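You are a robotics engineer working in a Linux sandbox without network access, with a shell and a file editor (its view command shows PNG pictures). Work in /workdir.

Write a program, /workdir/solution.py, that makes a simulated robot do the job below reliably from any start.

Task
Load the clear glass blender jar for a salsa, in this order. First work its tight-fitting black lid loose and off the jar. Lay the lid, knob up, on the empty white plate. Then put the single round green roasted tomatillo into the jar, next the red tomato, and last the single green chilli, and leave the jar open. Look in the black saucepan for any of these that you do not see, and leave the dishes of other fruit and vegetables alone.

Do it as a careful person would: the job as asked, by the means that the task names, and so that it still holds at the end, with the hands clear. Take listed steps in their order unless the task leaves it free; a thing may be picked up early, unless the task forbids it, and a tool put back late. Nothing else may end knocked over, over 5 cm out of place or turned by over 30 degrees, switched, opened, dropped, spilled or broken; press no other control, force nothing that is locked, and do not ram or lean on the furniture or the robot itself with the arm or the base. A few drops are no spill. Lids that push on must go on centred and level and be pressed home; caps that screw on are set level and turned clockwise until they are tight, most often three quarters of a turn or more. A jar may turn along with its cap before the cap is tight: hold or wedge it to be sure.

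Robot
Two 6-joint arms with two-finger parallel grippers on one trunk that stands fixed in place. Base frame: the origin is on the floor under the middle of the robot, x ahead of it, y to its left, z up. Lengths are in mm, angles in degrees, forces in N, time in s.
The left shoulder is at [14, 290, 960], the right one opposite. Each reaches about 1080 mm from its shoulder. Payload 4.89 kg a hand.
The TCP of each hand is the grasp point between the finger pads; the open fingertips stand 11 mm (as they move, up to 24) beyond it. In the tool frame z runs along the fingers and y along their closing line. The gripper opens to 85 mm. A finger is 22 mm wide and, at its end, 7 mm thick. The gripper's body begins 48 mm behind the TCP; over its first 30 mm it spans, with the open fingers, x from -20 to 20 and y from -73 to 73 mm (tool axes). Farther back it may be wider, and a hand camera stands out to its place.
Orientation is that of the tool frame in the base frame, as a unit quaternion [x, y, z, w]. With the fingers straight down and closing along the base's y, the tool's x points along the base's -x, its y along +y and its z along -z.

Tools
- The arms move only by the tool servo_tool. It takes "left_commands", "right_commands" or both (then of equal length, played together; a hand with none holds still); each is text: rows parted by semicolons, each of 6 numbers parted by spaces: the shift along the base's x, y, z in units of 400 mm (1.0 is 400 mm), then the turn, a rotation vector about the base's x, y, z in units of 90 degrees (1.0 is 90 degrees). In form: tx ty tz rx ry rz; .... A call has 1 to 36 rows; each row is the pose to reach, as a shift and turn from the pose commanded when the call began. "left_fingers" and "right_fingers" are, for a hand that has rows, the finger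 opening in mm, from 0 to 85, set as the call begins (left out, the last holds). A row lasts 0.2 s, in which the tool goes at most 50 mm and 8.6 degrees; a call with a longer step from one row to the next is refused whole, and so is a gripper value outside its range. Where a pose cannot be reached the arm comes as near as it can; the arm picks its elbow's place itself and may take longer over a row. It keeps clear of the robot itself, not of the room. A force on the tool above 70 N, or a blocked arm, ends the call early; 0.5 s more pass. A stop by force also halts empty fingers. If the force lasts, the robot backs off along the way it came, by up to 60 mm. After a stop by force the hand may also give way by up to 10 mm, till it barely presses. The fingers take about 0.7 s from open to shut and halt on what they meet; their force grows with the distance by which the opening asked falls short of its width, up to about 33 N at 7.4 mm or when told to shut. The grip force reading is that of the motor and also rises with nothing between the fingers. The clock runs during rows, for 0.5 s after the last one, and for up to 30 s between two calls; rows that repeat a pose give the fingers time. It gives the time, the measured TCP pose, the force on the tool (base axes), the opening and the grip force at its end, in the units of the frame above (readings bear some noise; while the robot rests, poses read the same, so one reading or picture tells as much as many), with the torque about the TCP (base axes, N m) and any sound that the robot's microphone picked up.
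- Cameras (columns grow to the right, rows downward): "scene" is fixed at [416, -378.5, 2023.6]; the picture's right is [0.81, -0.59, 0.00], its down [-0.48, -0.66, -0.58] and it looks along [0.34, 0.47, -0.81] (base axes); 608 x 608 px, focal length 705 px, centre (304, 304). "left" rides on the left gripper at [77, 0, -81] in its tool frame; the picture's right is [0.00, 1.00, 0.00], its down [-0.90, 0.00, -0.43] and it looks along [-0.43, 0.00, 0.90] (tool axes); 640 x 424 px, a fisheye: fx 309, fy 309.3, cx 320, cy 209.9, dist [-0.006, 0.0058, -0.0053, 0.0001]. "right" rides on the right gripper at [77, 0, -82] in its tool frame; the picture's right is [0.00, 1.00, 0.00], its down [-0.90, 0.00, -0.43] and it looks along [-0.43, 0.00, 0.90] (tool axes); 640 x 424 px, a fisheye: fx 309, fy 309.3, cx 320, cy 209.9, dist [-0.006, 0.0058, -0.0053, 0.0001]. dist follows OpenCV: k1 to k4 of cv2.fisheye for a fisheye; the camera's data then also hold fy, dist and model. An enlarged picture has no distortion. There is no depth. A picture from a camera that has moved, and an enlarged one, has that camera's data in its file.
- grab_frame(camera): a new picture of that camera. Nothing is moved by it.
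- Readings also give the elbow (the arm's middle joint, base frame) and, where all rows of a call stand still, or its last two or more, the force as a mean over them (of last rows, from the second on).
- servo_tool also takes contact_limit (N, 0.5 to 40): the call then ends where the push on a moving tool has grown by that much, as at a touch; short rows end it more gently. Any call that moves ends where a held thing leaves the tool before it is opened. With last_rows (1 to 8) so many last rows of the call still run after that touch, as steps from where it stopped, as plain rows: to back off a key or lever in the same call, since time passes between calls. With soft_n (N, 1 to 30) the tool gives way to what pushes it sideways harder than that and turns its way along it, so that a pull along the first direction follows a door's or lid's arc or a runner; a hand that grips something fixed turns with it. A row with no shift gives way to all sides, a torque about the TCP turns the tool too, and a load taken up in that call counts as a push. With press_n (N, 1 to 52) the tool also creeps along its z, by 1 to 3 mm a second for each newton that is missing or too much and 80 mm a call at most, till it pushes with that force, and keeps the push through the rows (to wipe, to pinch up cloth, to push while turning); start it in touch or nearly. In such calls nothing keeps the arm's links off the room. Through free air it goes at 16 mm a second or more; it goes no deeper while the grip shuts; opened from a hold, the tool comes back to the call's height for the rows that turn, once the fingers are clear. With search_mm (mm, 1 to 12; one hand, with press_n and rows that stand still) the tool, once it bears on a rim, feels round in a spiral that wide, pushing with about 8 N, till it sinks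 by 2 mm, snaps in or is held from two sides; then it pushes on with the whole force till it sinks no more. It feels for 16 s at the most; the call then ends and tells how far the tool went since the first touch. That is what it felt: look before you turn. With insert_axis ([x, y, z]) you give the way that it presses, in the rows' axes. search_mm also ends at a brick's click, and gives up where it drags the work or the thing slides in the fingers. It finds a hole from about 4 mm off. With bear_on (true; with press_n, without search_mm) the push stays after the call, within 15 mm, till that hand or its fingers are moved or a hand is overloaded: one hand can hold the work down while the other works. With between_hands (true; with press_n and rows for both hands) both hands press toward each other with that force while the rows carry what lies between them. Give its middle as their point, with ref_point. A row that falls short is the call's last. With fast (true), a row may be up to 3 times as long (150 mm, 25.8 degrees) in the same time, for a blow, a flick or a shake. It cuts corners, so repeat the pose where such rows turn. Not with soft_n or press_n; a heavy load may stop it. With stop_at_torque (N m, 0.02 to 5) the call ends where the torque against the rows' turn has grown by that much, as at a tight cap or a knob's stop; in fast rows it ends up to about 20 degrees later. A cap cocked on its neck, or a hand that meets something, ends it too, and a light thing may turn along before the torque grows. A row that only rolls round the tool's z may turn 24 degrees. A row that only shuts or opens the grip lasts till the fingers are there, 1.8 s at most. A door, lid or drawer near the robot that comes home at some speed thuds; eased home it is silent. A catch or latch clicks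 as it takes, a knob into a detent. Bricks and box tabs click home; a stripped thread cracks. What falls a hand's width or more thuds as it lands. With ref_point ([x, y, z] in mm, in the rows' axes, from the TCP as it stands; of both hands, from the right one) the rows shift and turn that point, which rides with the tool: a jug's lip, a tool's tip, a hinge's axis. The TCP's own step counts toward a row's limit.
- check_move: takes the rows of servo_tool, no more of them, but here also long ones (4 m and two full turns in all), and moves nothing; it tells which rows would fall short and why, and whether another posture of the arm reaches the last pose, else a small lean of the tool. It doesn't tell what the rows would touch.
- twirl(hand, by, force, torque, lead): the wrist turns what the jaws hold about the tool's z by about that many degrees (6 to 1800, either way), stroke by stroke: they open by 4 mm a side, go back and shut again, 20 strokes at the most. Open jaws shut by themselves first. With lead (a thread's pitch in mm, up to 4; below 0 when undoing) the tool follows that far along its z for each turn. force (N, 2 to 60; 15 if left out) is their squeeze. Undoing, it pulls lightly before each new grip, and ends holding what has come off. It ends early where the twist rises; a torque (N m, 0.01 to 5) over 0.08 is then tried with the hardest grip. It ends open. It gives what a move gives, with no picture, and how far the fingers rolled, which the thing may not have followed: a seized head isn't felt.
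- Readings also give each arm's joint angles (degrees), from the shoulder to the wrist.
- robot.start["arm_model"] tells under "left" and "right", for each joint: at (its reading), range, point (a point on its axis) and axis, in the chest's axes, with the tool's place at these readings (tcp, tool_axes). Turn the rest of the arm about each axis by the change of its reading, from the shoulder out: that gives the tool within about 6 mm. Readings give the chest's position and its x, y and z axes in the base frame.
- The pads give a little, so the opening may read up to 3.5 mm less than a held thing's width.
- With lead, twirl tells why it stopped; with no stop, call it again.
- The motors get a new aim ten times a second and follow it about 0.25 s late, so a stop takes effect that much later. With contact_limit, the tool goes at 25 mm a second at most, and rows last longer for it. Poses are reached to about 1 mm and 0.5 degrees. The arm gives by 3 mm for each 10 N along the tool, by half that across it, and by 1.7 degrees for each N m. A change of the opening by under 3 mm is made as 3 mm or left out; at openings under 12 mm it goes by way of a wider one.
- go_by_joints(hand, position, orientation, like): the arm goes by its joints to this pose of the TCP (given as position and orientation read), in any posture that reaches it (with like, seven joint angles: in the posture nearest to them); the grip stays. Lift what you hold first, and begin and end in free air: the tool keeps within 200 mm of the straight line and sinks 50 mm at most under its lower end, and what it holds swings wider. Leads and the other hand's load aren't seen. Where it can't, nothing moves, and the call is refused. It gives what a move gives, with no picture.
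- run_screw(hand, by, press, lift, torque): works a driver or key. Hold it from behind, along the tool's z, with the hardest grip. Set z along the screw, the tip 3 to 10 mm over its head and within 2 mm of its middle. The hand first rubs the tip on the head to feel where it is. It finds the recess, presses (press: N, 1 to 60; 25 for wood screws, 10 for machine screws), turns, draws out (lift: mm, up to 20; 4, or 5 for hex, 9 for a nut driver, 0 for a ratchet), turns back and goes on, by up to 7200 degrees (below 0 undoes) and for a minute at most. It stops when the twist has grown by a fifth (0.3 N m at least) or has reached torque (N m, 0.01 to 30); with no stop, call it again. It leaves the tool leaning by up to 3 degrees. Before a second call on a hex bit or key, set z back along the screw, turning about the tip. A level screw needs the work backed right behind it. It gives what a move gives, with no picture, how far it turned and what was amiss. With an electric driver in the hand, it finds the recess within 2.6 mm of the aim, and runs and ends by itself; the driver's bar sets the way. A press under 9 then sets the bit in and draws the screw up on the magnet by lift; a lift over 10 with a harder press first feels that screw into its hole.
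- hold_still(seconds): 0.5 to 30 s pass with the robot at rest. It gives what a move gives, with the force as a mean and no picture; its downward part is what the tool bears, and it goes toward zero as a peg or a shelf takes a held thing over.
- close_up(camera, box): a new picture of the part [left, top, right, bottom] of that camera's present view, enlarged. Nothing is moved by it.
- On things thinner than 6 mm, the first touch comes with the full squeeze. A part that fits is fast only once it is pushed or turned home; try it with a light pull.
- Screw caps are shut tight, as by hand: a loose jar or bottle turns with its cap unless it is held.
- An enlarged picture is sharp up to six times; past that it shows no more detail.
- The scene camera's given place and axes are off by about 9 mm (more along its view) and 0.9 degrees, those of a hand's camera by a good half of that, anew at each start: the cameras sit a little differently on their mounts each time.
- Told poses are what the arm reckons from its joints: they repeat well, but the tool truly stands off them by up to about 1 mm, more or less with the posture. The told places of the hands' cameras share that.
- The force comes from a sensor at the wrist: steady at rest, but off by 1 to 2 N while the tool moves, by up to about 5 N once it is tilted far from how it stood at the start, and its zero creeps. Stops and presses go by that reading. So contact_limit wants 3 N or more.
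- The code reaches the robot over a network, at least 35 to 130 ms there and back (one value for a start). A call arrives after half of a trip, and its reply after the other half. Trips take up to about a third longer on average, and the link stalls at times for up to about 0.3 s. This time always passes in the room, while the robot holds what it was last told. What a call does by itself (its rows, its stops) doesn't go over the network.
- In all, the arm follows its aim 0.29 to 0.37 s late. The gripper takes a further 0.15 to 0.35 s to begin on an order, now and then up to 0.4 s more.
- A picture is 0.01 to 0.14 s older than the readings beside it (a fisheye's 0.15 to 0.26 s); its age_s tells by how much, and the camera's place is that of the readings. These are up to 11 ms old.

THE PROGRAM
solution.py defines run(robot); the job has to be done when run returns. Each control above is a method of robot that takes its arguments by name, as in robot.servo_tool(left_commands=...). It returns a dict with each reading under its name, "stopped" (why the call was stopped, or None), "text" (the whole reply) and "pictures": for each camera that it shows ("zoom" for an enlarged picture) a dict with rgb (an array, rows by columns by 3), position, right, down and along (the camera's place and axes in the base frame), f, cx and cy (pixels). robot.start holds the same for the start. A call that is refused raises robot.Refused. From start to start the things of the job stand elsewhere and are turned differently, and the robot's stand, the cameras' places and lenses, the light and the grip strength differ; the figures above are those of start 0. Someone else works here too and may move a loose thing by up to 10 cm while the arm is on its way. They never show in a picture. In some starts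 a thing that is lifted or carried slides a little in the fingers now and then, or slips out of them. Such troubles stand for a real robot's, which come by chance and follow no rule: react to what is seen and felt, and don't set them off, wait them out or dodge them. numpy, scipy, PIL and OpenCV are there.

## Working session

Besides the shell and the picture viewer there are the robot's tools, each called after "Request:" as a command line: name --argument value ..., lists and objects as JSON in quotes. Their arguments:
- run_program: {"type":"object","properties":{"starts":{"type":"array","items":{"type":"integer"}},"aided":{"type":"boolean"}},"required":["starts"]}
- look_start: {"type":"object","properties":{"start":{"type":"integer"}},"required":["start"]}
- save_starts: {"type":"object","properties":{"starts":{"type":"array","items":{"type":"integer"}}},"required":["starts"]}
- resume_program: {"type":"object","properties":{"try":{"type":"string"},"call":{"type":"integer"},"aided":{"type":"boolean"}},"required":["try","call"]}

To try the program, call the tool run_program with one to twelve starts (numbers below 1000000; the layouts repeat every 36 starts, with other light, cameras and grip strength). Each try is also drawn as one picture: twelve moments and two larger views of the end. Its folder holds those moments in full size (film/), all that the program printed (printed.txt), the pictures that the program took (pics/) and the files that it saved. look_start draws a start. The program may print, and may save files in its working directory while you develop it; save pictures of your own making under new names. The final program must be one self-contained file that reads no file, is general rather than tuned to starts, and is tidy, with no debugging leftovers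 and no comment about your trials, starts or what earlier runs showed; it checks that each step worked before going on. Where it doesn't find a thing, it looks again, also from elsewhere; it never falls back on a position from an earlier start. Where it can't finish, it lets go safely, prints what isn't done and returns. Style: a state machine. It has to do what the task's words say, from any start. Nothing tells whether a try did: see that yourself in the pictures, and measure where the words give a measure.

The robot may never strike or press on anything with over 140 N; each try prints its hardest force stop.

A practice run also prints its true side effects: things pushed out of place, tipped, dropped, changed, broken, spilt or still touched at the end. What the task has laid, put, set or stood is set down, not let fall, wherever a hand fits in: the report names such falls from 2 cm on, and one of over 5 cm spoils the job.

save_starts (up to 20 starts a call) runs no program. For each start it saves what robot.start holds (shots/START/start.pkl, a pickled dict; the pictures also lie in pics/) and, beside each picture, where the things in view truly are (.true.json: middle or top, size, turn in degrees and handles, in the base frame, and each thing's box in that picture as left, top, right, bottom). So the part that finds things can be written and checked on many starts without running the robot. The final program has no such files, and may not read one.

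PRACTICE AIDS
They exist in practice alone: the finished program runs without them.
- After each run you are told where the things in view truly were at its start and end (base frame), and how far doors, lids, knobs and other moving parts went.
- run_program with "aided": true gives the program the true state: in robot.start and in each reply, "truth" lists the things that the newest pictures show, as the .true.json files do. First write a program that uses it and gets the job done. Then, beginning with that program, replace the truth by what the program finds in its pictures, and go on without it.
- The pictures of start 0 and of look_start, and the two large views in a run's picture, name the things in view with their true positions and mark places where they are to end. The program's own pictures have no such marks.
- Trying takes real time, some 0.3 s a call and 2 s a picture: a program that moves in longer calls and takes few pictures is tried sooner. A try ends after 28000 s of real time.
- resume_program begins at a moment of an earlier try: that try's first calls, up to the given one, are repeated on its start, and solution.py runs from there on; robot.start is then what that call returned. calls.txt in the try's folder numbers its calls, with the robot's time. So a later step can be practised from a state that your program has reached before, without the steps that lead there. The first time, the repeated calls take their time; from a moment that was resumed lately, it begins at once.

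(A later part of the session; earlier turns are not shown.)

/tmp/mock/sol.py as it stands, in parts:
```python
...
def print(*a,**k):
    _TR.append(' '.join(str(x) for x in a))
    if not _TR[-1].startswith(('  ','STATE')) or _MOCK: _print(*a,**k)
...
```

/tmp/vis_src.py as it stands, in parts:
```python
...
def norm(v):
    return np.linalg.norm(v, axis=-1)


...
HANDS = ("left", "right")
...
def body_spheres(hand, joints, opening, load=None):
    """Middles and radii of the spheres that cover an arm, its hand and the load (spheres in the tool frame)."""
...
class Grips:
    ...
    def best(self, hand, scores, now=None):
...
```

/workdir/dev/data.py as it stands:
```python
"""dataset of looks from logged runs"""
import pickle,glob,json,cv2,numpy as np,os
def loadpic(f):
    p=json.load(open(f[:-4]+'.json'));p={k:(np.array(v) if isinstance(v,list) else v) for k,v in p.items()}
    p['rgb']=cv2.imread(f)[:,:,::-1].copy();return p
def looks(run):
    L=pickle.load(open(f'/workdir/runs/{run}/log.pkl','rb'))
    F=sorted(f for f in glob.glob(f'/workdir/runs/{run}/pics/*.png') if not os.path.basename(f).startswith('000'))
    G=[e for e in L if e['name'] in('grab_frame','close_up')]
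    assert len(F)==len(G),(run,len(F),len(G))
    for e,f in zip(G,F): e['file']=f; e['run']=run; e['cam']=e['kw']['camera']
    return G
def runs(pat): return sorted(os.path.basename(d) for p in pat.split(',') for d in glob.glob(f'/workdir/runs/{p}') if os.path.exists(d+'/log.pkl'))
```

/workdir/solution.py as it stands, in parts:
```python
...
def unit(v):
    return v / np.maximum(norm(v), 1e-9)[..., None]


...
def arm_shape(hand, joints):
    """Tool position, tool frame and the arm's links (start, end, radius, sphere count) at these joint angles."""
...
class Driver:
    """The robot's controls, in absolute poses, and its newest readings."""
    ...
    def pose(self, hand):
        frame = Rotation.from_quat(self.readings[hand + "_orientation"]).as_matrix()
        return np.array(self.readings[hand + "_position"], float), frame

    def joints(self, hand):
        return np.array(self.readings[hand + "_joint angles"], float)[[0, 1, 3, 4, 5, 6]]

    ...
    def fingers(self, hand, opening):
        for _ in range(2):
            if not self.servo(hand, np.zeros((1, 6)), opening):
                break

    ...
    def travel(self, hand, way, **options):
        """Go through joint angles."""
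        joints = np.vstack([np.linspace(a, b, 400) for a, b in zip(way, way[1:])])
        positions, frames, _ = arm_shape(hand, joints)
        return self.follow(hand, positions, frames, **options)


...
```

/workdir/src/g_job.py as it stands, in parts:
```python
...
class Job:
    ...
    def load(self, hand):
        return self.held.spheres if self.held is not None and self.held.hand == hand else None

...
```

```bash
cd /workdir && grep -E "^(start|CHECK|moved|still|back)" runs/032_start193/printed.txt | cut -c1-1200; grep -o "right hand out of reach.*" runs/032_start193/printed.txt | cut -c1-500; cat runs/032_start193/calls.txt | tail -5; python - <<'E'
import pickle
L=pickle.load(open('/workdir/runs/031_start193/log.pkl','rb'))
for e in L[33:45]:
    print(e['n'],{k:v for k,v in e['r'].items() if 'reach' in k or 'allow' in k})
E
```

```text
start [698.4, 183.9, 1099.1] [48.0, 54.8, 0.0, 37.8, 112.1, 147.9, -112.9] 
CHECK {'stopped': None, 'text': "right hand would fall short: row 3, 4, 5 (row 3: the arm would meet the robot's body; short by 8.0 mm and 4.0 degrees; no clear posture reaches the last pose from here; it does with the tool turned by [4.0, -2.0, 14.0] degrees about the base axes)", 'right hand would fall short': "row 3, 4, 5 (row 3: the arm would meet the robot's body; short by 8.0 mm and 4.0 degrees; no clear posture reaches the last pose from here; it does with the tool turned by [4.0, -2.0, 14.0] degrees about the base axes)", 'truth': [{'name': 'blender jar', 'centre': [840.0, 98.0, 1017.0], 'size': [194.0, 146.0, 235.0], 'yaw': 152.0, 'tilt': 0, 'foot_top_z': [900.0, 1135.0], 'handles': [[767.0, 136.0, 1047.0]]}, {'name': 'blender lid', 'centre': [861.0, 87.0, 1150.0], 'size': [152.0, 152.0, 46.0], 'yaw': 152.0, 'tilt': 0, 'foot_top_z': [1127.0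, 1173.0], 'handles': [[861.0, 87.0, 1168.0]]}, {'name': 'enamel plate', 'centre': [746.0, 662.0, 911.0], 'size': [210.0, 200.0, 23.0], 'yaw': 178.0, 'tilt': 0, 'foot_top_z': [900.0, 922.0]}, {'name': 'roasted tomatillo', 'centre': [889.0, -285.0, 964.0], 'size': [37.0, 37.0, 31.0], 'yaw': -93.0, 'tilt': 29, 'foot_top_z': [938.0, 989.0]}
moved [694.1, 181.6, 1094.3] [48.5, 53.7, 0.0, 43.3, 120.5, 150.5, -116.4] 
still [694.2, 181.5, 1094.1] [48.5, 53.7, 0.0, 43.3, 120.4, 150.5, -116.3] 
back [708.4, 189.5, 1113.0] [46.5, 62.3, 0.0, 14.9, 89.1, 140.0, -106.1] 
right hand out of reach, approached as far as the arm can: row 3 (row 3: the ar
right hand out of reach, approached as far as the arm can', "right joints allow a turn about the tool's z of", 'right_elbow', 'right_grip_force', 'right_joint angles', 'right_opening', 'right_orientation', 'right_position', 'right_wrist_force', 'right_wrist_torque', 'stopped', 'text', 'truth']
36 82.8 s grab_frame
37 82.9 s check_move
38 84.2 s servo_tool
39 85.0 s servo_tool
40 86.8 s servo_tool
33 {'right hand out of reach, approached as far as the arm can': "row 23 (row 23: the arm would meet the robot's body; short by 28.0 mm and 0.0 degrees)", "right joints allow a turn about the tool's z of": [270.0, -70.0]}
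34 {"right joints allow a turn about the tool's z of": [280.0, -60.0]}
35 {}
36 {}
37 {'right hand out of reach, approached as far as the arm can': "row 2 (row 2: the arm would meet the robot's body; short by 39.0 mm and 5.0 degrees)", "right joints allow a turn about the tool's z of": [280.0, -10.0]}
38 {'right hand out of reach, approached as far as the arm can': "row 2 (row 2: the arm would meet the robot's body; short by 24.0 mm and 0.0 degrees)", "right joints allow a turn about the tool's z of": [150.0, -60.0]}
39 {'right hand out of reach, approached as far as the arm can': "row 1 (row 1: the arm would meet the robot's body; short by 4.0 mm and 1.0 degrees)", "right joints allow a turn about the tool's z of": [150.0, -10.0]}
40 {"left joints allow a turn about the tool's z of": [110.0, -230.0]}
41 {'right hand out of reach, approached as far as the arm can': "row 2 (row 2: the arm would meet the robot's body; short by 26.0 mm and 0.0 degrees)", "right joints allow a turn about the tool's z of": [110.0, 0.0]}
42 {"left joints allow a turn about the tool's z of": [110.0, -230.0]}
43 {"left joints allow a turn about the tool's z of": [110.0, -230.0]}
44 {"left joints allow a turn about the tool's z of": [100.0, -250.0]}
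```

```bash
cd /workdir && cat > dev/w5.py <<'E'
exec(open('/workdir/dev/vis.py').read())
np.set_printoptions(precision=0,suppress=True)
def selfgap(h,q,op):
    m,r=body_spheres(h,q,op); arm=slice(5,19); hand=slice(28,None)
    d=norm(m[hand,None]-m[arm])-r[hand,None]-r[arm]; i=np.unravel_index(d.argmin(),d.shape); return d.min(),i
allq=[]
for run in data.runs('0[12]*,03[01]*'):
    L=pickle.load(open(f'/workdir/runs/{run}/log.pkl','rb'))
    for e in L:
        if e['name']!='servo_tool': continue
        for h in HANDS:
            q=np.array(e['r'][h+'_joint angles'])[[0,1,3,4,5,6]]; op=e['r'][h+'_opening']
            k=e['r'].get(h+' hand out of reach, approached as far as the arm can')
            g=selfgap(h,q,op); allq.append((g[0],run,e['n'],h,q))
            if k: print(run,e['n'],h,q,op,'gap %.0f'%g[0],g[1],k[:110])
allq.sort(key=lambda a:a[0]); seen=set()
for a in allq[:400]:
    if a[1] not in seen and len(seen)<12: seen.add(a[1]); print('%.0f'%a[0],*a[1:])
E
python dev/w5.py 2>&1 | sed 's/np.int64//g' | cut -c1-230
```

```text
016_start13 16 right [ 37.  32.  67. 124. 146.  46.] 55.2 gap 22 ((22), (9)) row 15 (row 15: the arm would meet the robot's body; short by 43.0 mm and 4.0 degrees)
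016_start13 17 right [ 41.  40.  57. 123. 150.  51.] 55.2 gap 14 ((22), (9)) row 2 (row 2: the arm would meet the robot's body; short by 13.0 mm and 1.0 degrees)
016_start13 18 right [ 41.  40.  57. 124. 150.  51.] 55.2 gap 14 ((22), (9)) row 1 (row 1: the arm would meet the robot's body; short by 12.0 mm and 1.0 degrees)
016_start13 25 right [ 47.  54.  30. 104. 147.  65.] 55.2 gap 22 ((20), (9)) row 11 (row 11: the arm would meet the robot's body; short by 12.0 mm and 2.0 degrees)
019_start49 27 right [  54.   46.   44.   98.  150. -100.] 55.2 gap 22 ((23), (8)) row 23 (row 23: the arm would meet the robot's body; short by 18.0 mm and 0.0 degrees)
019_start53 63 right [ 60.  49.  40.  97. 150. -99.] 55.2 gap 22 ((23), (8)) row 27 (row 27: the arm would meet the robot's body; short by 38.0 mm and 0.0 degrees)
020_start60 28 right [  50.   49.   40.   98.  149. -100.] 55.2 gap 23 ((23), (8)) row 23 (row 23: the arm would meet the robot's body; short by 21.0 mm and 0.0 degrees)
026_start63 60 right [ 56.  44.  50. 101. 149. -98.] 55.2 gap 23 ((23), (8)) row 24 (row 24: the arm would meet the robot's body; short by 4.0 mm and 0.0 degrees)
026_start69 18 right [ 48.  60.  25.  94. 149.  79.] 55.2 gap 22 ((20), (8)) row 16 (row 16: the arm would meet the robot's body; short by 14.0 mm and 0.0 degrees)
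029_start89 33 right [  59.   50.   39.   97.  150. -100.] 55.2 gap 22 ((23), (8)) row 27 (row 27: the arm would meet the robot's body; short by 30.0 mm and 0.0 degrees)
030_start161 33 right [  59.   50.   39.   97.  150. -100.] 55.4 gap 22 ((23), (8)) row 27 (row 27: the arm would meet the robot's body; short by 33.0 mm and 0.0 degrees)
030_start171 66 right [ 55.  45.  48. 102. 149. -99.] 55.2 gap 23 ((23), (8)) row 25 (row 25: the arm would meet the robot's body; short by 39.0 mm and 0.0 degrees)
030_start172 48 right [ 42.  52.  40.  98. 150. -96.] 54.9 gap 24 ((23), (8)) row 4 (row 4: the arm would meet the other arm; short by 4.0 mm and 0.0 degrees)
031_start193 33 right [ 55.  45.  46.  98. 150. -99.] 55.3 gap 22 ((23), (8)) row 23 (row 23: the arm would meet the robot's body; short by 28.0 mm and 0.0 degrees)
031_start193 37 right [  50.   55.   40.  115.  151. -113.] 55.3 gap 14 ((23), (9)) row 2 (row 2: the arm would meet the robot's body; short by 39.0 mm and 5.0 degrees)
031_start193 38 right [  50.   52.   45.  117.  151. -113.] 55.3 gap 14 ((23), (9)) row 2 (row 2: the arm would meet the robot's body; short by 24.0 mm and 0.0 degrees)
031_start193 39 right [  50.   52.   45.  119.  151. -114.] 55.3 gap 13 ((23), (9)) row 1 (row 1: the arm would meet the robot's body; short by 4.0 mm and 1.0 degrees)
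031_start193 41 right [ 46.  85.   6.  81. 172. -66.] 72.4 gap 4 ((23), (9)) row 2 (row 2: the arm would meet the robot's body; short by 26.0 mm and 0.0 degrees)
-8 031_start193 44 right [  45.   89.    1.  161.  171. -109.]
5 020_start55 27 right [ 52.  54.  29.  64. 148. -67.]
14 016_start13 18 right [ 41.  40.  57. 124. 150.  51.]
19 019_start53 76 right [  52.   54.   47.  122.  148. -114.]
19 020_start60 32 right [  44.   56.   37.  110.  149. -110.]
19 026_start69 23 right [ 42.  62.  30. 112. 148.  67.]
19 026_start64 33 right [  36.   52.   49.  115.  149. -106.]
19 019_start49 28 right [  48.   55.   38.  112.  148. -113.]
20 016_start17 53 right [  52.   54.   46.  122.  148. -115.]
20 030_start172 36 right [  36.   53.   47.  114.  149. -106.]
20 026_start63 64 right [  46.   52.   51.  125.  147. -116.]
20 030_start171 79 right [  46.   52.   50.  124.  147. -115.]
```

```bash
cd /workdir && cat src/[a-g]_*.py > solution.py && cat >> solution.py <<'E'

def run(robot):
    import re,pickle
    d=Driver(robot); h='right'; OUT=[]
    home=np.array([-25.,10.,60.,90.,110.,0.])
    d.travel(h,[d.joints(h),home])
    for op,nods,rolls in ((85,range(-50,251,15),range(-165,166,15)),(55,range(40,161,30),range(-165,166,30)),(25,range(40,161,30),range(-165,166,30))):
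        d.fingers(h,op); q0=d.joints(h); p,R=d.pose(h)
        for nod in nods:
            for roll in rolls:
                a=np.array([-25.,10.,60.,nod,100.,roll]); 
                tilts=np.r_[np.arange(104,128,4),np.arange(128,167,2)]
                J=np.vstack([np.linspace(q0,a,11)[1:],[np.r_[a[:4],t,roll] for t in tilts]])
                P,F,_=arm_shape(h,J); rv=Rotation.from_matrix(F@R.T).as_rotvec(degrees=True)
                for i in range(1,len(rv)):
                    alt=rv[i]-360*unit(rv[i])
                    if norm(alt-rv[i-1])<norm(rv[i]-rv[i-1]): rv[i]=alt
                txt=";".join(" ".join(f"{v:.5f}" for v in row) for row in np.c_[(P-p)/400,rv/90])
                try: r=robot.check_move(right_commands=txt)
                except robot.Refused as e: OUT.append((op,nod,roll,None,str(e))); continue
                k=r.get('right hand would fall short')
                OUT.append((op,nod,roll,None if k is None else J[int(re.search(r'row (\d+)',k).group(1))-1],k or r['text']))
    pickle.dump(OUT,open('self.pkl','wb')); print(len(OUT),OUT[0][-1][:200])
E
```

```text
(no output)
```

Request:
run_program --starts '[193]' --aided true

```text
start 193: the program ran to its end; ended at 62 s after 607 calls; force stops 0; side effects: none; picture: runs/033_start193/film.png
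truly, at the start (base frame, mm): blender jar middle [881.0, 102.0, 1017.0], turned 40.0 degrees; blender lid middle [863.0, 87.0, 1150.0], turned 40.0 degrees; enamel plate middle [746.0, 662.0, 911.0], turned 178.0 degrees; roasted tomatillo middle [889.0, -285.0, 964.0], turned -93.0 degrees; plum tomato middle [851.0, -205.0, 972.0], turned -95.0 degrees; jalapeno chilli middle [919.0, 595.0, 911.0], turned 126.0 degrees
truly, at the end (base frame, mm): blender jar middle [881.0, 102.0, 1017.0], turned 40.0 degrees; blender lid middle [863.0, 87.0, 1150.0], turned 40.0 degrees; enamel plate middle [746.0, 662.0, 911.0], turned 178.0 degrees; roasted tomatillo middle [889.0, -285.0, 964.0], turned -93.0 degrees
603 row 8, 9, 10, 11, 12, 13, 14, 15, 16, 17, 18, 19, 20, 21, 22, 23, 24, 25, 26, 27, 28, 29, 30, 31, 32, 33, 34, 35, 36 (row 8: the arm would meet the robot's body; short by 64.0 mm and 28.0 degrees; ano
```

```bash
cd /workdir && python - <<'E'
import pickle,numpy as np
O=pickle.load(open('runs/033_start193/self.pkl','rb'))
import collections,re
print(collections.Counter(re.sub(r'[\d.,\-\[\] ]+',' ',o[4].split('(')[1].split(';')[0]) if '(' in o[4] else o[4][:60] for o in O))
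for op in (85,55,25):
    R=[o for o in O if o[0]==op]; rolls=sorted({o[2] for o in R}); print(op,'   ',' '.join('%4d'%r for r in rolls))
    for nod in sorted({o[1] for o in R}):
        print('%5d '%nod,' '.join('   .' if o[3] is None else '%4d'%o[3][4] if o[3][3]==nod else '   X' for o in R if o[1]==nod))
E
```

```text
Counter({"row : the arm would meet the robot's body": 376, 'every row is in reach': 227})
85     -165 -150 -135 -120 -105  -90  -75  -60  -45  -30  -15    0   15   30   45   60   75   90  105  120  135  150  165
  -50     X  112  120  124  120  116  112    X    X    X    X    X    X    X    X    X    X    X  112  108  100    X    X
  -35     X    X  108  112  112  108  108  104  100    X    X    X    X    X    X    X    X  108  108  104  100  100    X
  -20     X    X  100  104  108  112  116  116  108  104  100  100  100    X    X    X  108  112  116  116  108  104  100
   -5     .  108  108  104  108  112  116  120  124  136    .    .    .  108  108  104  108  112  116  120  124  136    .
   10     .    .  132  132  132  136  142  150  160    .    .    .    .    .  132  132  132  136  142  150  160    .    .
   25     .  162  148  144  146  146  152  162    .    .    .    .    .  160  148  144  144  146  152  162    .    .    .
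   40     .  158  152  152  152  154  160    .    .    .    .    .    .  158  152  152  152  154  160    .    .    .    .
   55     .  156  152  152  154  156  164    .    .    .    .    .    .  156  152  152  154  158  164    .    .    .    .
   70     .  154  150  150  152  156  162    .    .    .    .    .    .  154  150  150  152  156  162    .    .    .    .
   85     .  152  150  150  150  156  162    .    .    .    .    .    .  152  150  150  150  156  162    .    .    .    .
  100     .  152  148  148  150  154  160    .    .    .    .    .    .  150  148  148  150  154  160    .    .    .    .
  115     .  150  148  148  148  152  160  166    .    .    .    .    .  150  148  148  148  154  160    .    .    .    .
  130     .  150  148  148  148  152  158  166    .    .    .    .    .  150  146  148  148  152  158  166    .    .    .
  145     .  152  148  148  148  152  158  166    .    .    .    .    .  152  146  148  148  152  158  166    .    .    .
  160     .  158  148  148  148  152  158  166    .    .    .    .    .  156  148  148  148  152  158  166    .    .    .
  175     .    .  148  150  148  152  158  166    .    .    .    .    .    .  148  148  148  152  160    .    .    .    .
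  190     .  164  150  150  150  154  160    .    .    .    .    .    .  162  150  150  150  154  160    .    .    .    .
  205   166  158  152  152  152  154  162    .    .    .    .    .  166  158  152  152  152  154  162    .    .    .    .
  220   158  154  154  154  154  156  162    .    .    .    .  162  158  154  154  154  154  156  162    .    .    .    .
  235   152  152  152  152  154  158  164    .    .    .  162  154  152  150  152  152  154  158  164    .    .    .  162
  250   146  146  146  148  152  156  162  164  164  162  152  148  146  146  146  148  152  156  162  164  164  162  152
55     -165 -135 -105  -75  -45  -15   15   45   75  105  135  165
   40     .  158  156  164    .    .    .  158  156  164    .    .
   70     .  156  156  166    .    .    .  156  156  166    .    .
  100     .  154  154  162    .    .    .  152  154  164    .    .
  130     .  152  152  162    .    .    .  152  152  162    .    .
  160     .  152  152  162    .    .    .  152  152  162    .    .
25     -165 -135 -105  -75  -45  -15   15   45   75  105  135  165
   40     .  166  164    .    .    .    .  166  164    .    .    .
   70     .  162  162    .    .    .    .  162  162    .    .    .
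  100     .  160  158  166    .    .    .  160  158  166    .    .
  130     .  160  158  166    .    .    .  158  158  166    .    .
  160     .    .  158  166    .    .    .    .  158  166    .    .
```

```bash
cd /workdir && cat > dev/w6.py <<'E'
exec(open('/workdir/dev/vis.py').read())
O=pickle.load(open('/workdir/runs/033_start193/self.pkl','rb'))
def selfgap(h,q,op):
    m,r=body_spheres(h,q,op); arm=slice(5,16); hand=slice(27,None)
    d=norm(m[hand,None]-m[arm])-r[hand,None]-r[arm]; i=np.unravel_index(d.argmin(),d.shape); return d.min(),i
for op in (85,55,25):
    R=[o for o in O if o[0]==op]; rolls=sorted({o[2] for o in R}); print(op,'   ',' '.join('%4d'%r for r in rolls))
    for nod in sorted({o[1] for o in R}):
        out=[]
        for o in R:
            if o[1]!=nod: continue
            if o[3] is None: out.append('%4s'%('>%d'%min(selfgap('right',np.array([-25,10,60,nod,t,o[2]]),op)[0] for t in range(104,167,2))))
            else: out.append('%4d'%selfgap('right',o[3],op)[0])
        print('%5d '%nod,' '.join(out))
E
python dev/w6.py
```

```text
85     -165 -150 -135 -120 -105  -90  -75  -60  -45  -30  -15    0   15   30   45   60   75   90  105  120  135  150  165
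  -50    -3  -15  -26  -31  -47  -49  -27   -9   -2   -4   -8  -17  -20    2   -1   -1    0    4   -2    0    7   -5  -10
  -35    -2    3   -4   -4  -23  -40  -42  -25   -2    0   -5  -15  -17   -2   -2   -2    3    7   -3    0   -2   -8    3
  -20     0    1   -2    0   -3   -4  -19  -39  -21   -2    2   -8  -12    1    0    4   -3   -4   -5    0    0   -2    2
   -5   >11    0   -4    4    2    1   -1  -14  -29  -30 >-48 >-49 >-48    0   -4    4    2    1   -1   -1    1    1  >11
   10   >18  >10   14    6    5    3    3   -4  -22 >-36 >-38 >-37 >-36 >-19   14    6    5    3    3    6   14  >18  >18
   25   >18   11   13   11    9   12   13    1 >-23 >-36 >-38 >-26 >-23    2   13   11   11   12   13   14  >18  >18  >18
   40   >18   11    7    7   10   16   17  >-4 >-23 >-36 >-38 >-26 >-11   11    7    7   10   16   17  >18  >18  >18  >18
   55   >18   11    7    7    7   12    9  >-4 >-23 >-36 >-38 >-26  >-5   11    7    7    7    8    9  >18  >18  >18  >18
   70   >18   13   10   10   10   12   13  >-4 >-23 >-36 >-38 >-26  >-5   13   10   10   10   12   13  >18  >18  >18  >18
   85   >18   14   10   10   14   12   13  >-4 >-23 >-36 >-38 >-26  >-5   14   10   10   14   12   13  >18  >18  >18  >18
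  100   >18   14   13   14   14   16   17  >-4 >-23 >-36 >-38 >-26  >-5   16   13   14   14   16   17  >18  >18  >18  >18
  115   >18   16   13   14   18   20   17    6 >-23 >-36 >-38 >-26  >-5   16   13   14   18   16   17  >18  >18  >18  >18
  130   >18   16   13   14   18   20   20    6 >-23 >-36 >-38 >-26  >-5   16   17   14   18   20   21   18  >18  >18  >18
  145   >18   14   13   14   18   20   20    6 >-23 >-36 >-38 >-26  >-5   14   17   14   18   20   21   18  >18  >18  >18
  160   >18   11   13   14   18   20   20    6 >-23 >-36 >-38 >-26  >-5   11   13   14   18   20   21   18  >18  >18  >18
  175   >18  >10   13   10   18   20   20    1 >-23 >-36 >-38 >-26  >-5  >10   13   14   18   20   17  >18  >18  >18  >18
  190   >18   11   10   10   14   16   11 >-10 >-23 >-36 >-38 >-26  >-5   11   10   10   14   16   17  >18  >18  >18  >18
  205    12   11    7    7   10   16   -2 >-22 >-28 >-36 >-38 >-26   -5   11    7    7   10   16   13  >18  >18  >18  >18
  220    11   13    4    4    7    6  -13 >-33 >-38 >-36 >-38  -18   10   13    4    4    7   12   13  >11  >11  >11  >11
  235    10    6    7    7    0  -20  -35 >-39 >-44 >-38  -33   -1   10   11    7    7    7    8    2   >0   >0   >0    4
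  250     9    8    9    1  -17  -32  -35  -35  -41  -35  -14   10    9    8    9   11    7    0  -12  -15  -15  -12    4
55     -165 -135 -105  -75  -45  -15   15   45   75  105  135  165
   40   >18    3    6   12 >-23 >-38 >-11    3    6   12  >18  >18
   70   >18    5    6    8 >-23 >-38  >-5    5    6    8  >18  >18
  100   >18    8   10   16 >-23 >-38  >-5   10   10   12  >18  >18
  130   >18   10   14   16 >-23 >-38  >-5   10   14   16  >18  >18
  160   >18   10   14   16 >-23 >-38  >-5   10   14   16  >18  >18
25     -165 -135 -105  -75  -45  -15   15   45   75  105  135  165
   40   >18    2   -3  >10 >-23 >-38 >-11    2   -3  >10  >18  >18
   70   >18    3    0  >10 >-23 >-38  >-5    3    0  >10  >18  >18
  100   >18    4    6   10 >-23 >-38  >-5    4    6   10  >18  >18
  130   >18    4    6   10 >-23 >-38  >-5    6    6   10  >18  >18
  160   >18   >2    6   10 >-23 >-38  >-5   >2    6   10  >18  >18
```

```bash
cd /workdir && sed -n '/STATE pull_lid/,/STATE lay_lid/p' runs/030_start172/trace.txt | cut -c1-150; cat > dev/w7.py <<'E'
exec(open('/workdir/dev/vis.py').read())
np.set_printoptions(precision=0,suppress=True)
A=[]
for run in data.runs('01[5-9]*,02*,03[01]*'):
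    L=pickle.load(open(f'/workdir/runs/{run}/log.pkl','rb')); best=None
    for e in L:
        if e['name']!='servo_tool': continue
        (m,r),(m2,r2)=[body_spheres(h,np.array(e['r'][h+'_joint angles'])[[0,1,3,4,5,6]],e['r'][h+'_opening']) for h in HANDS]
        d=norm(m[:,None]-m2)-r[:,None]-r2; i=np.unravel_index(d.argmin(),d.shape)
        if run=='030_start172' and 40<e['n']<52: print(e['n'],round(d.min()),[int(x) for x in i])
        if best is None or d.min()<best[0]: best=(round(d.min()),run,e['n'],[int(x) for x in i])
    A.append(best)
for a in sorted(A)[:14]: print(a)
E
python dev/w7.py
```

```text
STATE pull_lid t=71
  #32 75.8 l rows19 {'left_fingers': 85.0} [499.7, 469.3, 1339.7] F [0.1, 0.3, -0.9] op 85.1 0.1  
  #33 82.1 r rows25 {'right_fingers': 55.0} [734.1, 80.0, 1099.3] F [1.4, 3.1, -2.0] op 55.2 0.0  
  #34 grab_frame left
  #35 grab_frame right
  SEE find_jar  [865.1 -56.4 900. ]  0.51 err 2
  SEE find_handle  135.0  0.77 err 2
  #36 87.5 r rows4 {'contact_limit': 6.0} [789.2, 24.8, 1053.4] F [0.3, 2.1, -1.6] op 55.2 0.1  
  #37 89.3 r rows1 {'right_fingers': 0.0} [789.2, 24.9, 1053.5] F [-0.7, 2.2, -0.8] op 15.7 44.0  
  #38 94.1 l rows17 {'left_fingers': 85.0} [844.1, 13.4, 1231.8] F [-0.8, 1.1, -1.3] op 85.1 0.1  
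  #39 grab_frame left
  SEE find_knob  [ 869.8  -56.8 1168. ]  0.57 err 3
  #40 95.6 l rows2  [848.8, 1.6, 1223.0] F [-0.6, 1.5, -2.0] op 85.1 0.1  
  #41 99.5 l rows4 {'contact_limit': 6.0} [867.5, -50.7, 1177.0] F [-0.5, 1.7, -1.2] op 85.1 0.1  
  #42 hold_still 0.5
  #43 102.5 l rows1 {'left_fingers': 0.0} [866.1, -51.0, 1177.3] F [-2.3, 1.1, 0.7] op 39.2 43.7  
  #44 105.0 l rows8  [867.6, -50.8, 1198.6] F [-0.5, 1.3, -2.5] op 39.2 43.6  pop | lid [869, -56, 1171] y134 t1
  #45 hold_still 0.5
  #46 107.7 r rows1 {'right_fingers': 55.0} [790.0, 25.1, 1054.0] F [0.7, 2.2, -1.8] op 54.9 0.0  
  #47 109.1 l rows3  [865.9, -50.8, 1232.6] F [-0.4, 0.9, -2.6] op 39.2 44.2   | lid [867, -56, 1205] y134 t1
  #48 110.8 r rows5  [736.8, 77.8, 1096.8] F [0.6, 1.9, -1.6] op 54.9 0.0  
STATE lay_lid t=111
41 28 [72, 70]
43 28 [72, 70]
44 29 [70, 70]
46 29 [70, 70]
47 44 [70, 70]
48 5 [9, 23]
49 215 [44, 22]
50 406 [4, 45]
(5, '030_start172', 48, [9, 23])
(10, '026_start64', 45, [9, 23])
(12, '026_start69', 35, [8, 23])
(20, '030_start173', 39, [9, 23])
(21, '026_start65', 33, [8, 23])
(22, '020_start60', 45, [9, 23])
(23, '019_start49', 42, [8, 23])
(28, '016_start13', 39, [8, 23])
(33, '019_start53', 78, [3, 19])
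(36, '016_start17', 65, [3, 23])
(36, '029_start89', 49, [3, 23])
(38, '020_start51', 42, [8, 23])
(38, '020_start62', 38, [70, 70])
(38, '030_start159', 40, [70, 70])
```

```bash
cd /workdir && ls && wc -l src/*.py && cat build.sh && cat src/a_head.py src/b_arm.py
```

```text
build.sh
dev
pics
runs
shots
solution.py
src
src_bak_026
start0
view
  136 src/a_head.py
   92 src/b_arm.py
  170 src/c_world.py
  291 src/d_plan.py
  415 src/e_see.py
   93 src/f_drive.py
  739 src/g_job.py
 1936 total
#!/bin/bash
# build.sh [hooks...] : solution.py = src + dev hooks
cd /workdir; cat src/[a-g]_*.py > solution.py
for h in "$@"; do cat dev/hook_$h.py >> solution.py; done
python -c "import ast;ast.parse(open('solution.py').read())" && wc -l solution.py
"""Load the blender jar for a salsa.

The lid is pulled off by its knob while the other hand holds the jar's handle, and is laid on the plate.
Then the tomatillo, the tomato and the chilli go into the jar, in that order.

Lengths are in mm, angles in degrees and forces in N, all in the robot's base frame.
"""
import heapq
from collections import Counter
from dataclasses import dataclass, field, replace
from enum import Enum

import cv2
import numpy as np
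from scipy.spatial.transform import Rotation

# ---------------------------------------------------------------- the kitchen and its things

COUNTER_X, COUNTER_Z = 480.0, 900.0  # nothing of the kitchen is nearer than COUNTER_X
STOVE_Z, GRATE_Z, STOVE_RIM = 926.0, 946.0, 30.0
CUPBOARD_X, CUPBOARD_Z = 900.0, 1500.0
CLUTTER_Z = 1200.0  # bottles and the like are taken to be this tall

COLLAR_R, COLLAR_Z = 49.0, 930.0
RIM_R, RIM_Z = 73.0, 1135.0
CONTENTS_Z = 985.0  # the loaded jar is filled to about here
JAR_WALL, WALL_LEAN = 6.0, 5.5
HANDLE_R, HANDLE_Z, HANDLE_HALF = 106.5, 1051.0, 9.0
HANDLE_CORNERS = ((76.0, 1117.0), (110.8, 1112.0), (102.0, 988.0), (62.0, 978.0))  # radius and height
LID_R, LID_Z = 76.0, 1149.0
KNOB_R, KNOB_Z = 20.5, 1168.0
LID_HEIGHT = 41.0  # from the lid's underside to the middle of its knob
PLATE_R, PLATE_Z, PLATE_WELL_Z = 106.0, 922.0, 904.0
PAN_R, PAN_Z, PAN_FLOOR_R, PAN_FLOOR_Z = 107.0, 1035.0, 97.0, 947.0


@dataclass(frozen=True)
class Kind:
    """What an ingredient is like."""
    name: str
    length: float
    width: float
    height: float
    reds: tuple     # the range of log(red / green) on it, less that of the counter
    yellows: tuple  # the same for log(green / blue)
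    tone: tuple     # the weights of log red, green and blue in which it exceeds what it lies on

    @property
    def is_long(self):
        return self.length > 1.2 * self.width


TOMATILLO = Kind("tomatillo", 37.0, 36.0, 34.0, (-0.2, -0.02), (0.05, 0.5), (-3.0, 9.0, -6.0))
TOMATO = Kind("tomato", 68.0, 47.0, 50.0, (0.4, 1.4), (-0.15, 0.25), (3.5, -3.5, 0.0))
CHILLI = Kind("chilli", 66.0, 26.0, 24.0, (-0.8, -0.2), (-0.04, 0.6), (-6.0, 8.0, -2.0))
RECIPE = (TOMATILLO, TOMATO, CHILLI)

# ---------------------------------------------------------------- geometry

UP = np.array([0.0, 0.0, 1.0])


def norm(v):
    return np.linalg.norm(v, axis=-1)


def dot(a, b):
    return (a * b).sum(-1)


def unit(v):
    return v / np.maximum(norm(v), 1e-9)[..., None]


def wrap(angle):
    return (angle + 180.0) % 360.0 - 180.0


def heading(yaw):
    """The level unit vector(s) at this angle from the base's x."""
    yaw = np.radians(yaw)
    return np.stack([np.cos(yaw), np.sin(yaw), np.zeros_like(yaw)], -1)


def bearing(v):
    return np.degrees(np.arctan2(v[..., 1], v[..., 0]))


def at_height(point, z):
    return np.array([point[0], point[1], z], float)


def yawed(angle):
    """Rotation matrices about the vertical."""
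    x = heading(np.asarray(angle, float))
    return np.stack([x, np.cross(UP, x), np.broadcast_to(UP, x.shape)], -1)


def grid(*axes):
    """Every combination of the given values, as one flat array for each."""
    return [a.ravel() for a in np.meshgrid(*(np.asarray(a, float) for a in axes), indexing="ij")]


def tool_frames(yaw, pitch, roll):
    """Tool frames whose fingers head to yaw and dip by pitch; at roll 0 the camera is on the lower side."""
    yaw, pitch, roll = np.broadcast_arrays(*(np.asarray(a, float) for a in (yaw, pitch, roll)))
    pitch, roll = np.radians(pitch)[..., None], np.radians(roll)[..., None]
    z = heading(yaw) * np.cos(pitch) - UP * np.sin(pitch)
    side = heading(yaw + 90.0)
    x = np.cross(side, z) * np.cos(roll) + side * np.sin(roll)
    return np.stack([x, np.cross(z, x), z], -1)


def turn_between(a, b):
    """The angle between two (stacks of) frames."""
    return np.degrees(np.arccos(np.clip(((a * b).sum((-1, -2)) - 1.0) / 2.0, -1.0, 1.0)))


def segment_distance(points, a, b):
    a, b = np.asarray(a, float), np.asarray(b, float)
    share = np.clip(dot(points - a, b - a) / max(dot(b - a, b - a), 1e-9), 0.0, 1.0)
    return norm(points - a - share[..., None] * (b - a))


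def post_distance(points, middle, radius, top):
    """Signed distance to an upright cylinder."""
    out = norm(points[..., :2] - middle[:2]) - radius
    over = points[..., 2] - top
    return np.hypot(np.maximum(out, 0.0), np.maximum(over, 0.0)) + np.minimum(np.maximum(out, over), 0.0)


def profile(points, middle):
    """Radius and height of points about an upright axis."""
    return np.stack([norm(points[..., :2] - middle[:2]), points[..., 2]], -1)


# ---------------------------------------------------------------- the arms

HANDS = ("left", "right")
SIDE = {"left": 1.0, "right": -1.0}
OTHER = {"left": "right", "right": "left"}
UPPER_ARM, FOREARM, WRIST_SIDE, WRIST_RISE, WRIST_TO_TCP = 425.0, 392.0, 134.0, 100.0, 242.0
JOINT_LOW = np.array([-160.0, -88.0, 17.0, -58.0, 14.0, -172.0])
JOINT_HIGH = np.array([160.0, 105.0, 155.0, 265.0, 166.0, 172.0])
OPEN = 85.0
CAMERA_PLACE = np.array([77.0, 0.0, -81.4])
CAMERA_AXES = np.array([[0.0, 1.0, 0.0], [-0.9032, 0.0, -0.4292], [-0.4292, 0.0, 0.9032]])  # right, down, along


def arm_base(hand):
    return np.array([60.0, 420.0 * SIDE[hand], 960.0])


def joints_for(hand, position, frame):
    """The six joint angles that give these tool poses; NaN where the arm is too short."""
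    side, x, z = SIDE[hand], frame[..., 0], frame[..., 2]
    wrist = position - WRIST_TO_TCP * z - arm_base(hand)
    with np.errstate(invalid="ignore"):
        swing = bearing(wrist) + side * np.degrees(np.arcsin(WRIST_SIDE / norm(wrist[..., :2])))
        out, across = heading(swing), heading(swing + 90.0)
        rise = unit(np.cross(z, across))
        far, high = dot(wrist - WRIST_RISE * rise, out), (wrist - WRIST_RISE * rise)[..., 2]
        bend = np.arccos((far ** 2 + high ** 2 - UPPER_ARM ** 2 - FOREARM ** 2) / (2 * UPPER_ARM * FOREARM))
    lean = np.arctan2(far, high) - np.arctan2(FOREARM * np.sin(bend), UPPER_ARM + FOREARM * np.cos(bend))
    nod = lean + bend + np.arctan2(rise[..., 2], dot(rise, out))
    tilt = np.arccos(np.clip(-side * dot(z, across), -1.0, 1.0))
    roll = side * np.arctan2(dot(np.cross(rise, x), z), -dot(rise, x))
    return np.degrees(np.stack([-side * np.radians(swing), lean, bend, nod, tilt, roll], -1))


def within_range(joints):
    return ((joints >= JOINT_LOW) & (joints <= JOINT_HIGH)).all(-1)


def arm_shape(hand, joints):
    """Tool position, tool frame and the arm's links (start, end, radius, sphere count) at these joint angles."""
    side, base = SIDE[hand], arm_base(hand)
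    out, across = heading(-side * joints[..., 0]), heading(90.0 - side * joints[..., 0])
    lean, bend, nod, tilt, roll = (np.radians(joints[..., i:i + 1]) for i in range(1, 6))
    elbow = base + UPPER_ARM * (np.sin(lean) * out + np.cos(lean) * UP)
    joint = elbow + FOREARM * (np.sin(lean + bend) * out + np.cos(lean + bend) * UP)
    rise = np.cos(nod - lean - bend) * out + np.sin(nod - lean - bend) * UP
    inward = -side * across
    wrist = joint + WRIST_SIDE * inward + WRIST_RISE * rise
    z = np.cos(tilt) * inward + np.sin(tilt) * np.cross(across, rise)
    x = -np.cos(roll) * rise + side * np.sin(roll) * np.cross(z, rise)
    links = ((base + WRIST_SIDE * inward, elbow + WRIST_SIDE * inward, 62.0, 5),
             (elbow, joint, 44.0, 9),
             (joint - 15.0 * inward, joint + WRIST_SIDE * inward, 43.0, 5),
             (wrist - 112.0 * rise, wrist + 12.0 * rise, 43.0, 4),
             (wrist - 22.0 * z, wrist + 112.0 * z, 42.0, 5))
    return wrist + WRIST_TO_TCP * z, np.stack([x, np.cross(z, x), z], -1), links


def fingertip(opening):
    """How far the fingertips stand beyond the TCP."""
    return np.sqrt(57.5 ** 2 - (opening / 2 - 5.5) ** 2) - 33.0


def pad_corners(opening):
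    return np.stack(grid([-11, 11], [-opening / 2 - 7, opening / 2 + 7], [fingertip(opening)]), -1)


def hand_spheres(opening):
    """Spheres (x, y, z, radius) in the tool frame that cover the gripper and its camera."""
    half, tip = opening / 2, fingertip(opening)
    knuckle = np.array([half + 23.0, tip - 51.0])
    crank = np.array([61.0 + 0.05 * opening, -93.0 + 0.2 * (OPEN - opening)])
    pivot = np.array([13.0, -80.0])
    finger = [(7.5, half + 3.5, tip - back, 3.8) for back in (3.5, 14.0, 25.0)]
    finger += [(5.0, half + 9.0, tip - 35.0, 9.0), (6.0, *knuckle, 8.5), (6.0, *crank, 9.0),
               (6.0, *(knuckle + crank) / 2, 8.5), (12.0, half + 5.0, tip - 47.0, 8.5),
               (12.0, *(pivot + (half + 5.0, tip - 47.0)) / 2, 8.5)]
    spheres = [(sx * x, sy * y, z, r) for x, y, z, r in finger for sx in (-1, 1) for sy in (-1, 1)]
    spheres += [(0, y, -85, 26) for y in (-20, 20)] + [(0, 0, -112, 39), (54, 0, -116, 15)]
    spheres += [(x, y, z, 12) for x, z in ((78, -95), (90, -99), (86, -110)) for y in (-7, 7)]
    return np.array(spheres, float)


def body_spheres(hand, joints, opening, load=None):
    """Middles and radii of the spheres that cover an arm, its hand and the load (spheres in the tool frame)."""
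    position, frame, links = arm_shape(hand, joints)
    tool = hand_spheres(opening) if load is None else np.vstack([hand_spheres(opening), load])
    middles = [a[..., None, :] + np.linspace(0, 1, n)[:, None] * (b - a)[..., None, :] for a, b, _, n in links]
    middles.append(position[..., None, :] + tool[:, :3] @ np.swapaxes(frame, -1, -2))
    return np.concatenate(middles, -2), np.concatenate([np.full(n, r) for _, _, r, n in links] + [tool[:, 3]])
```

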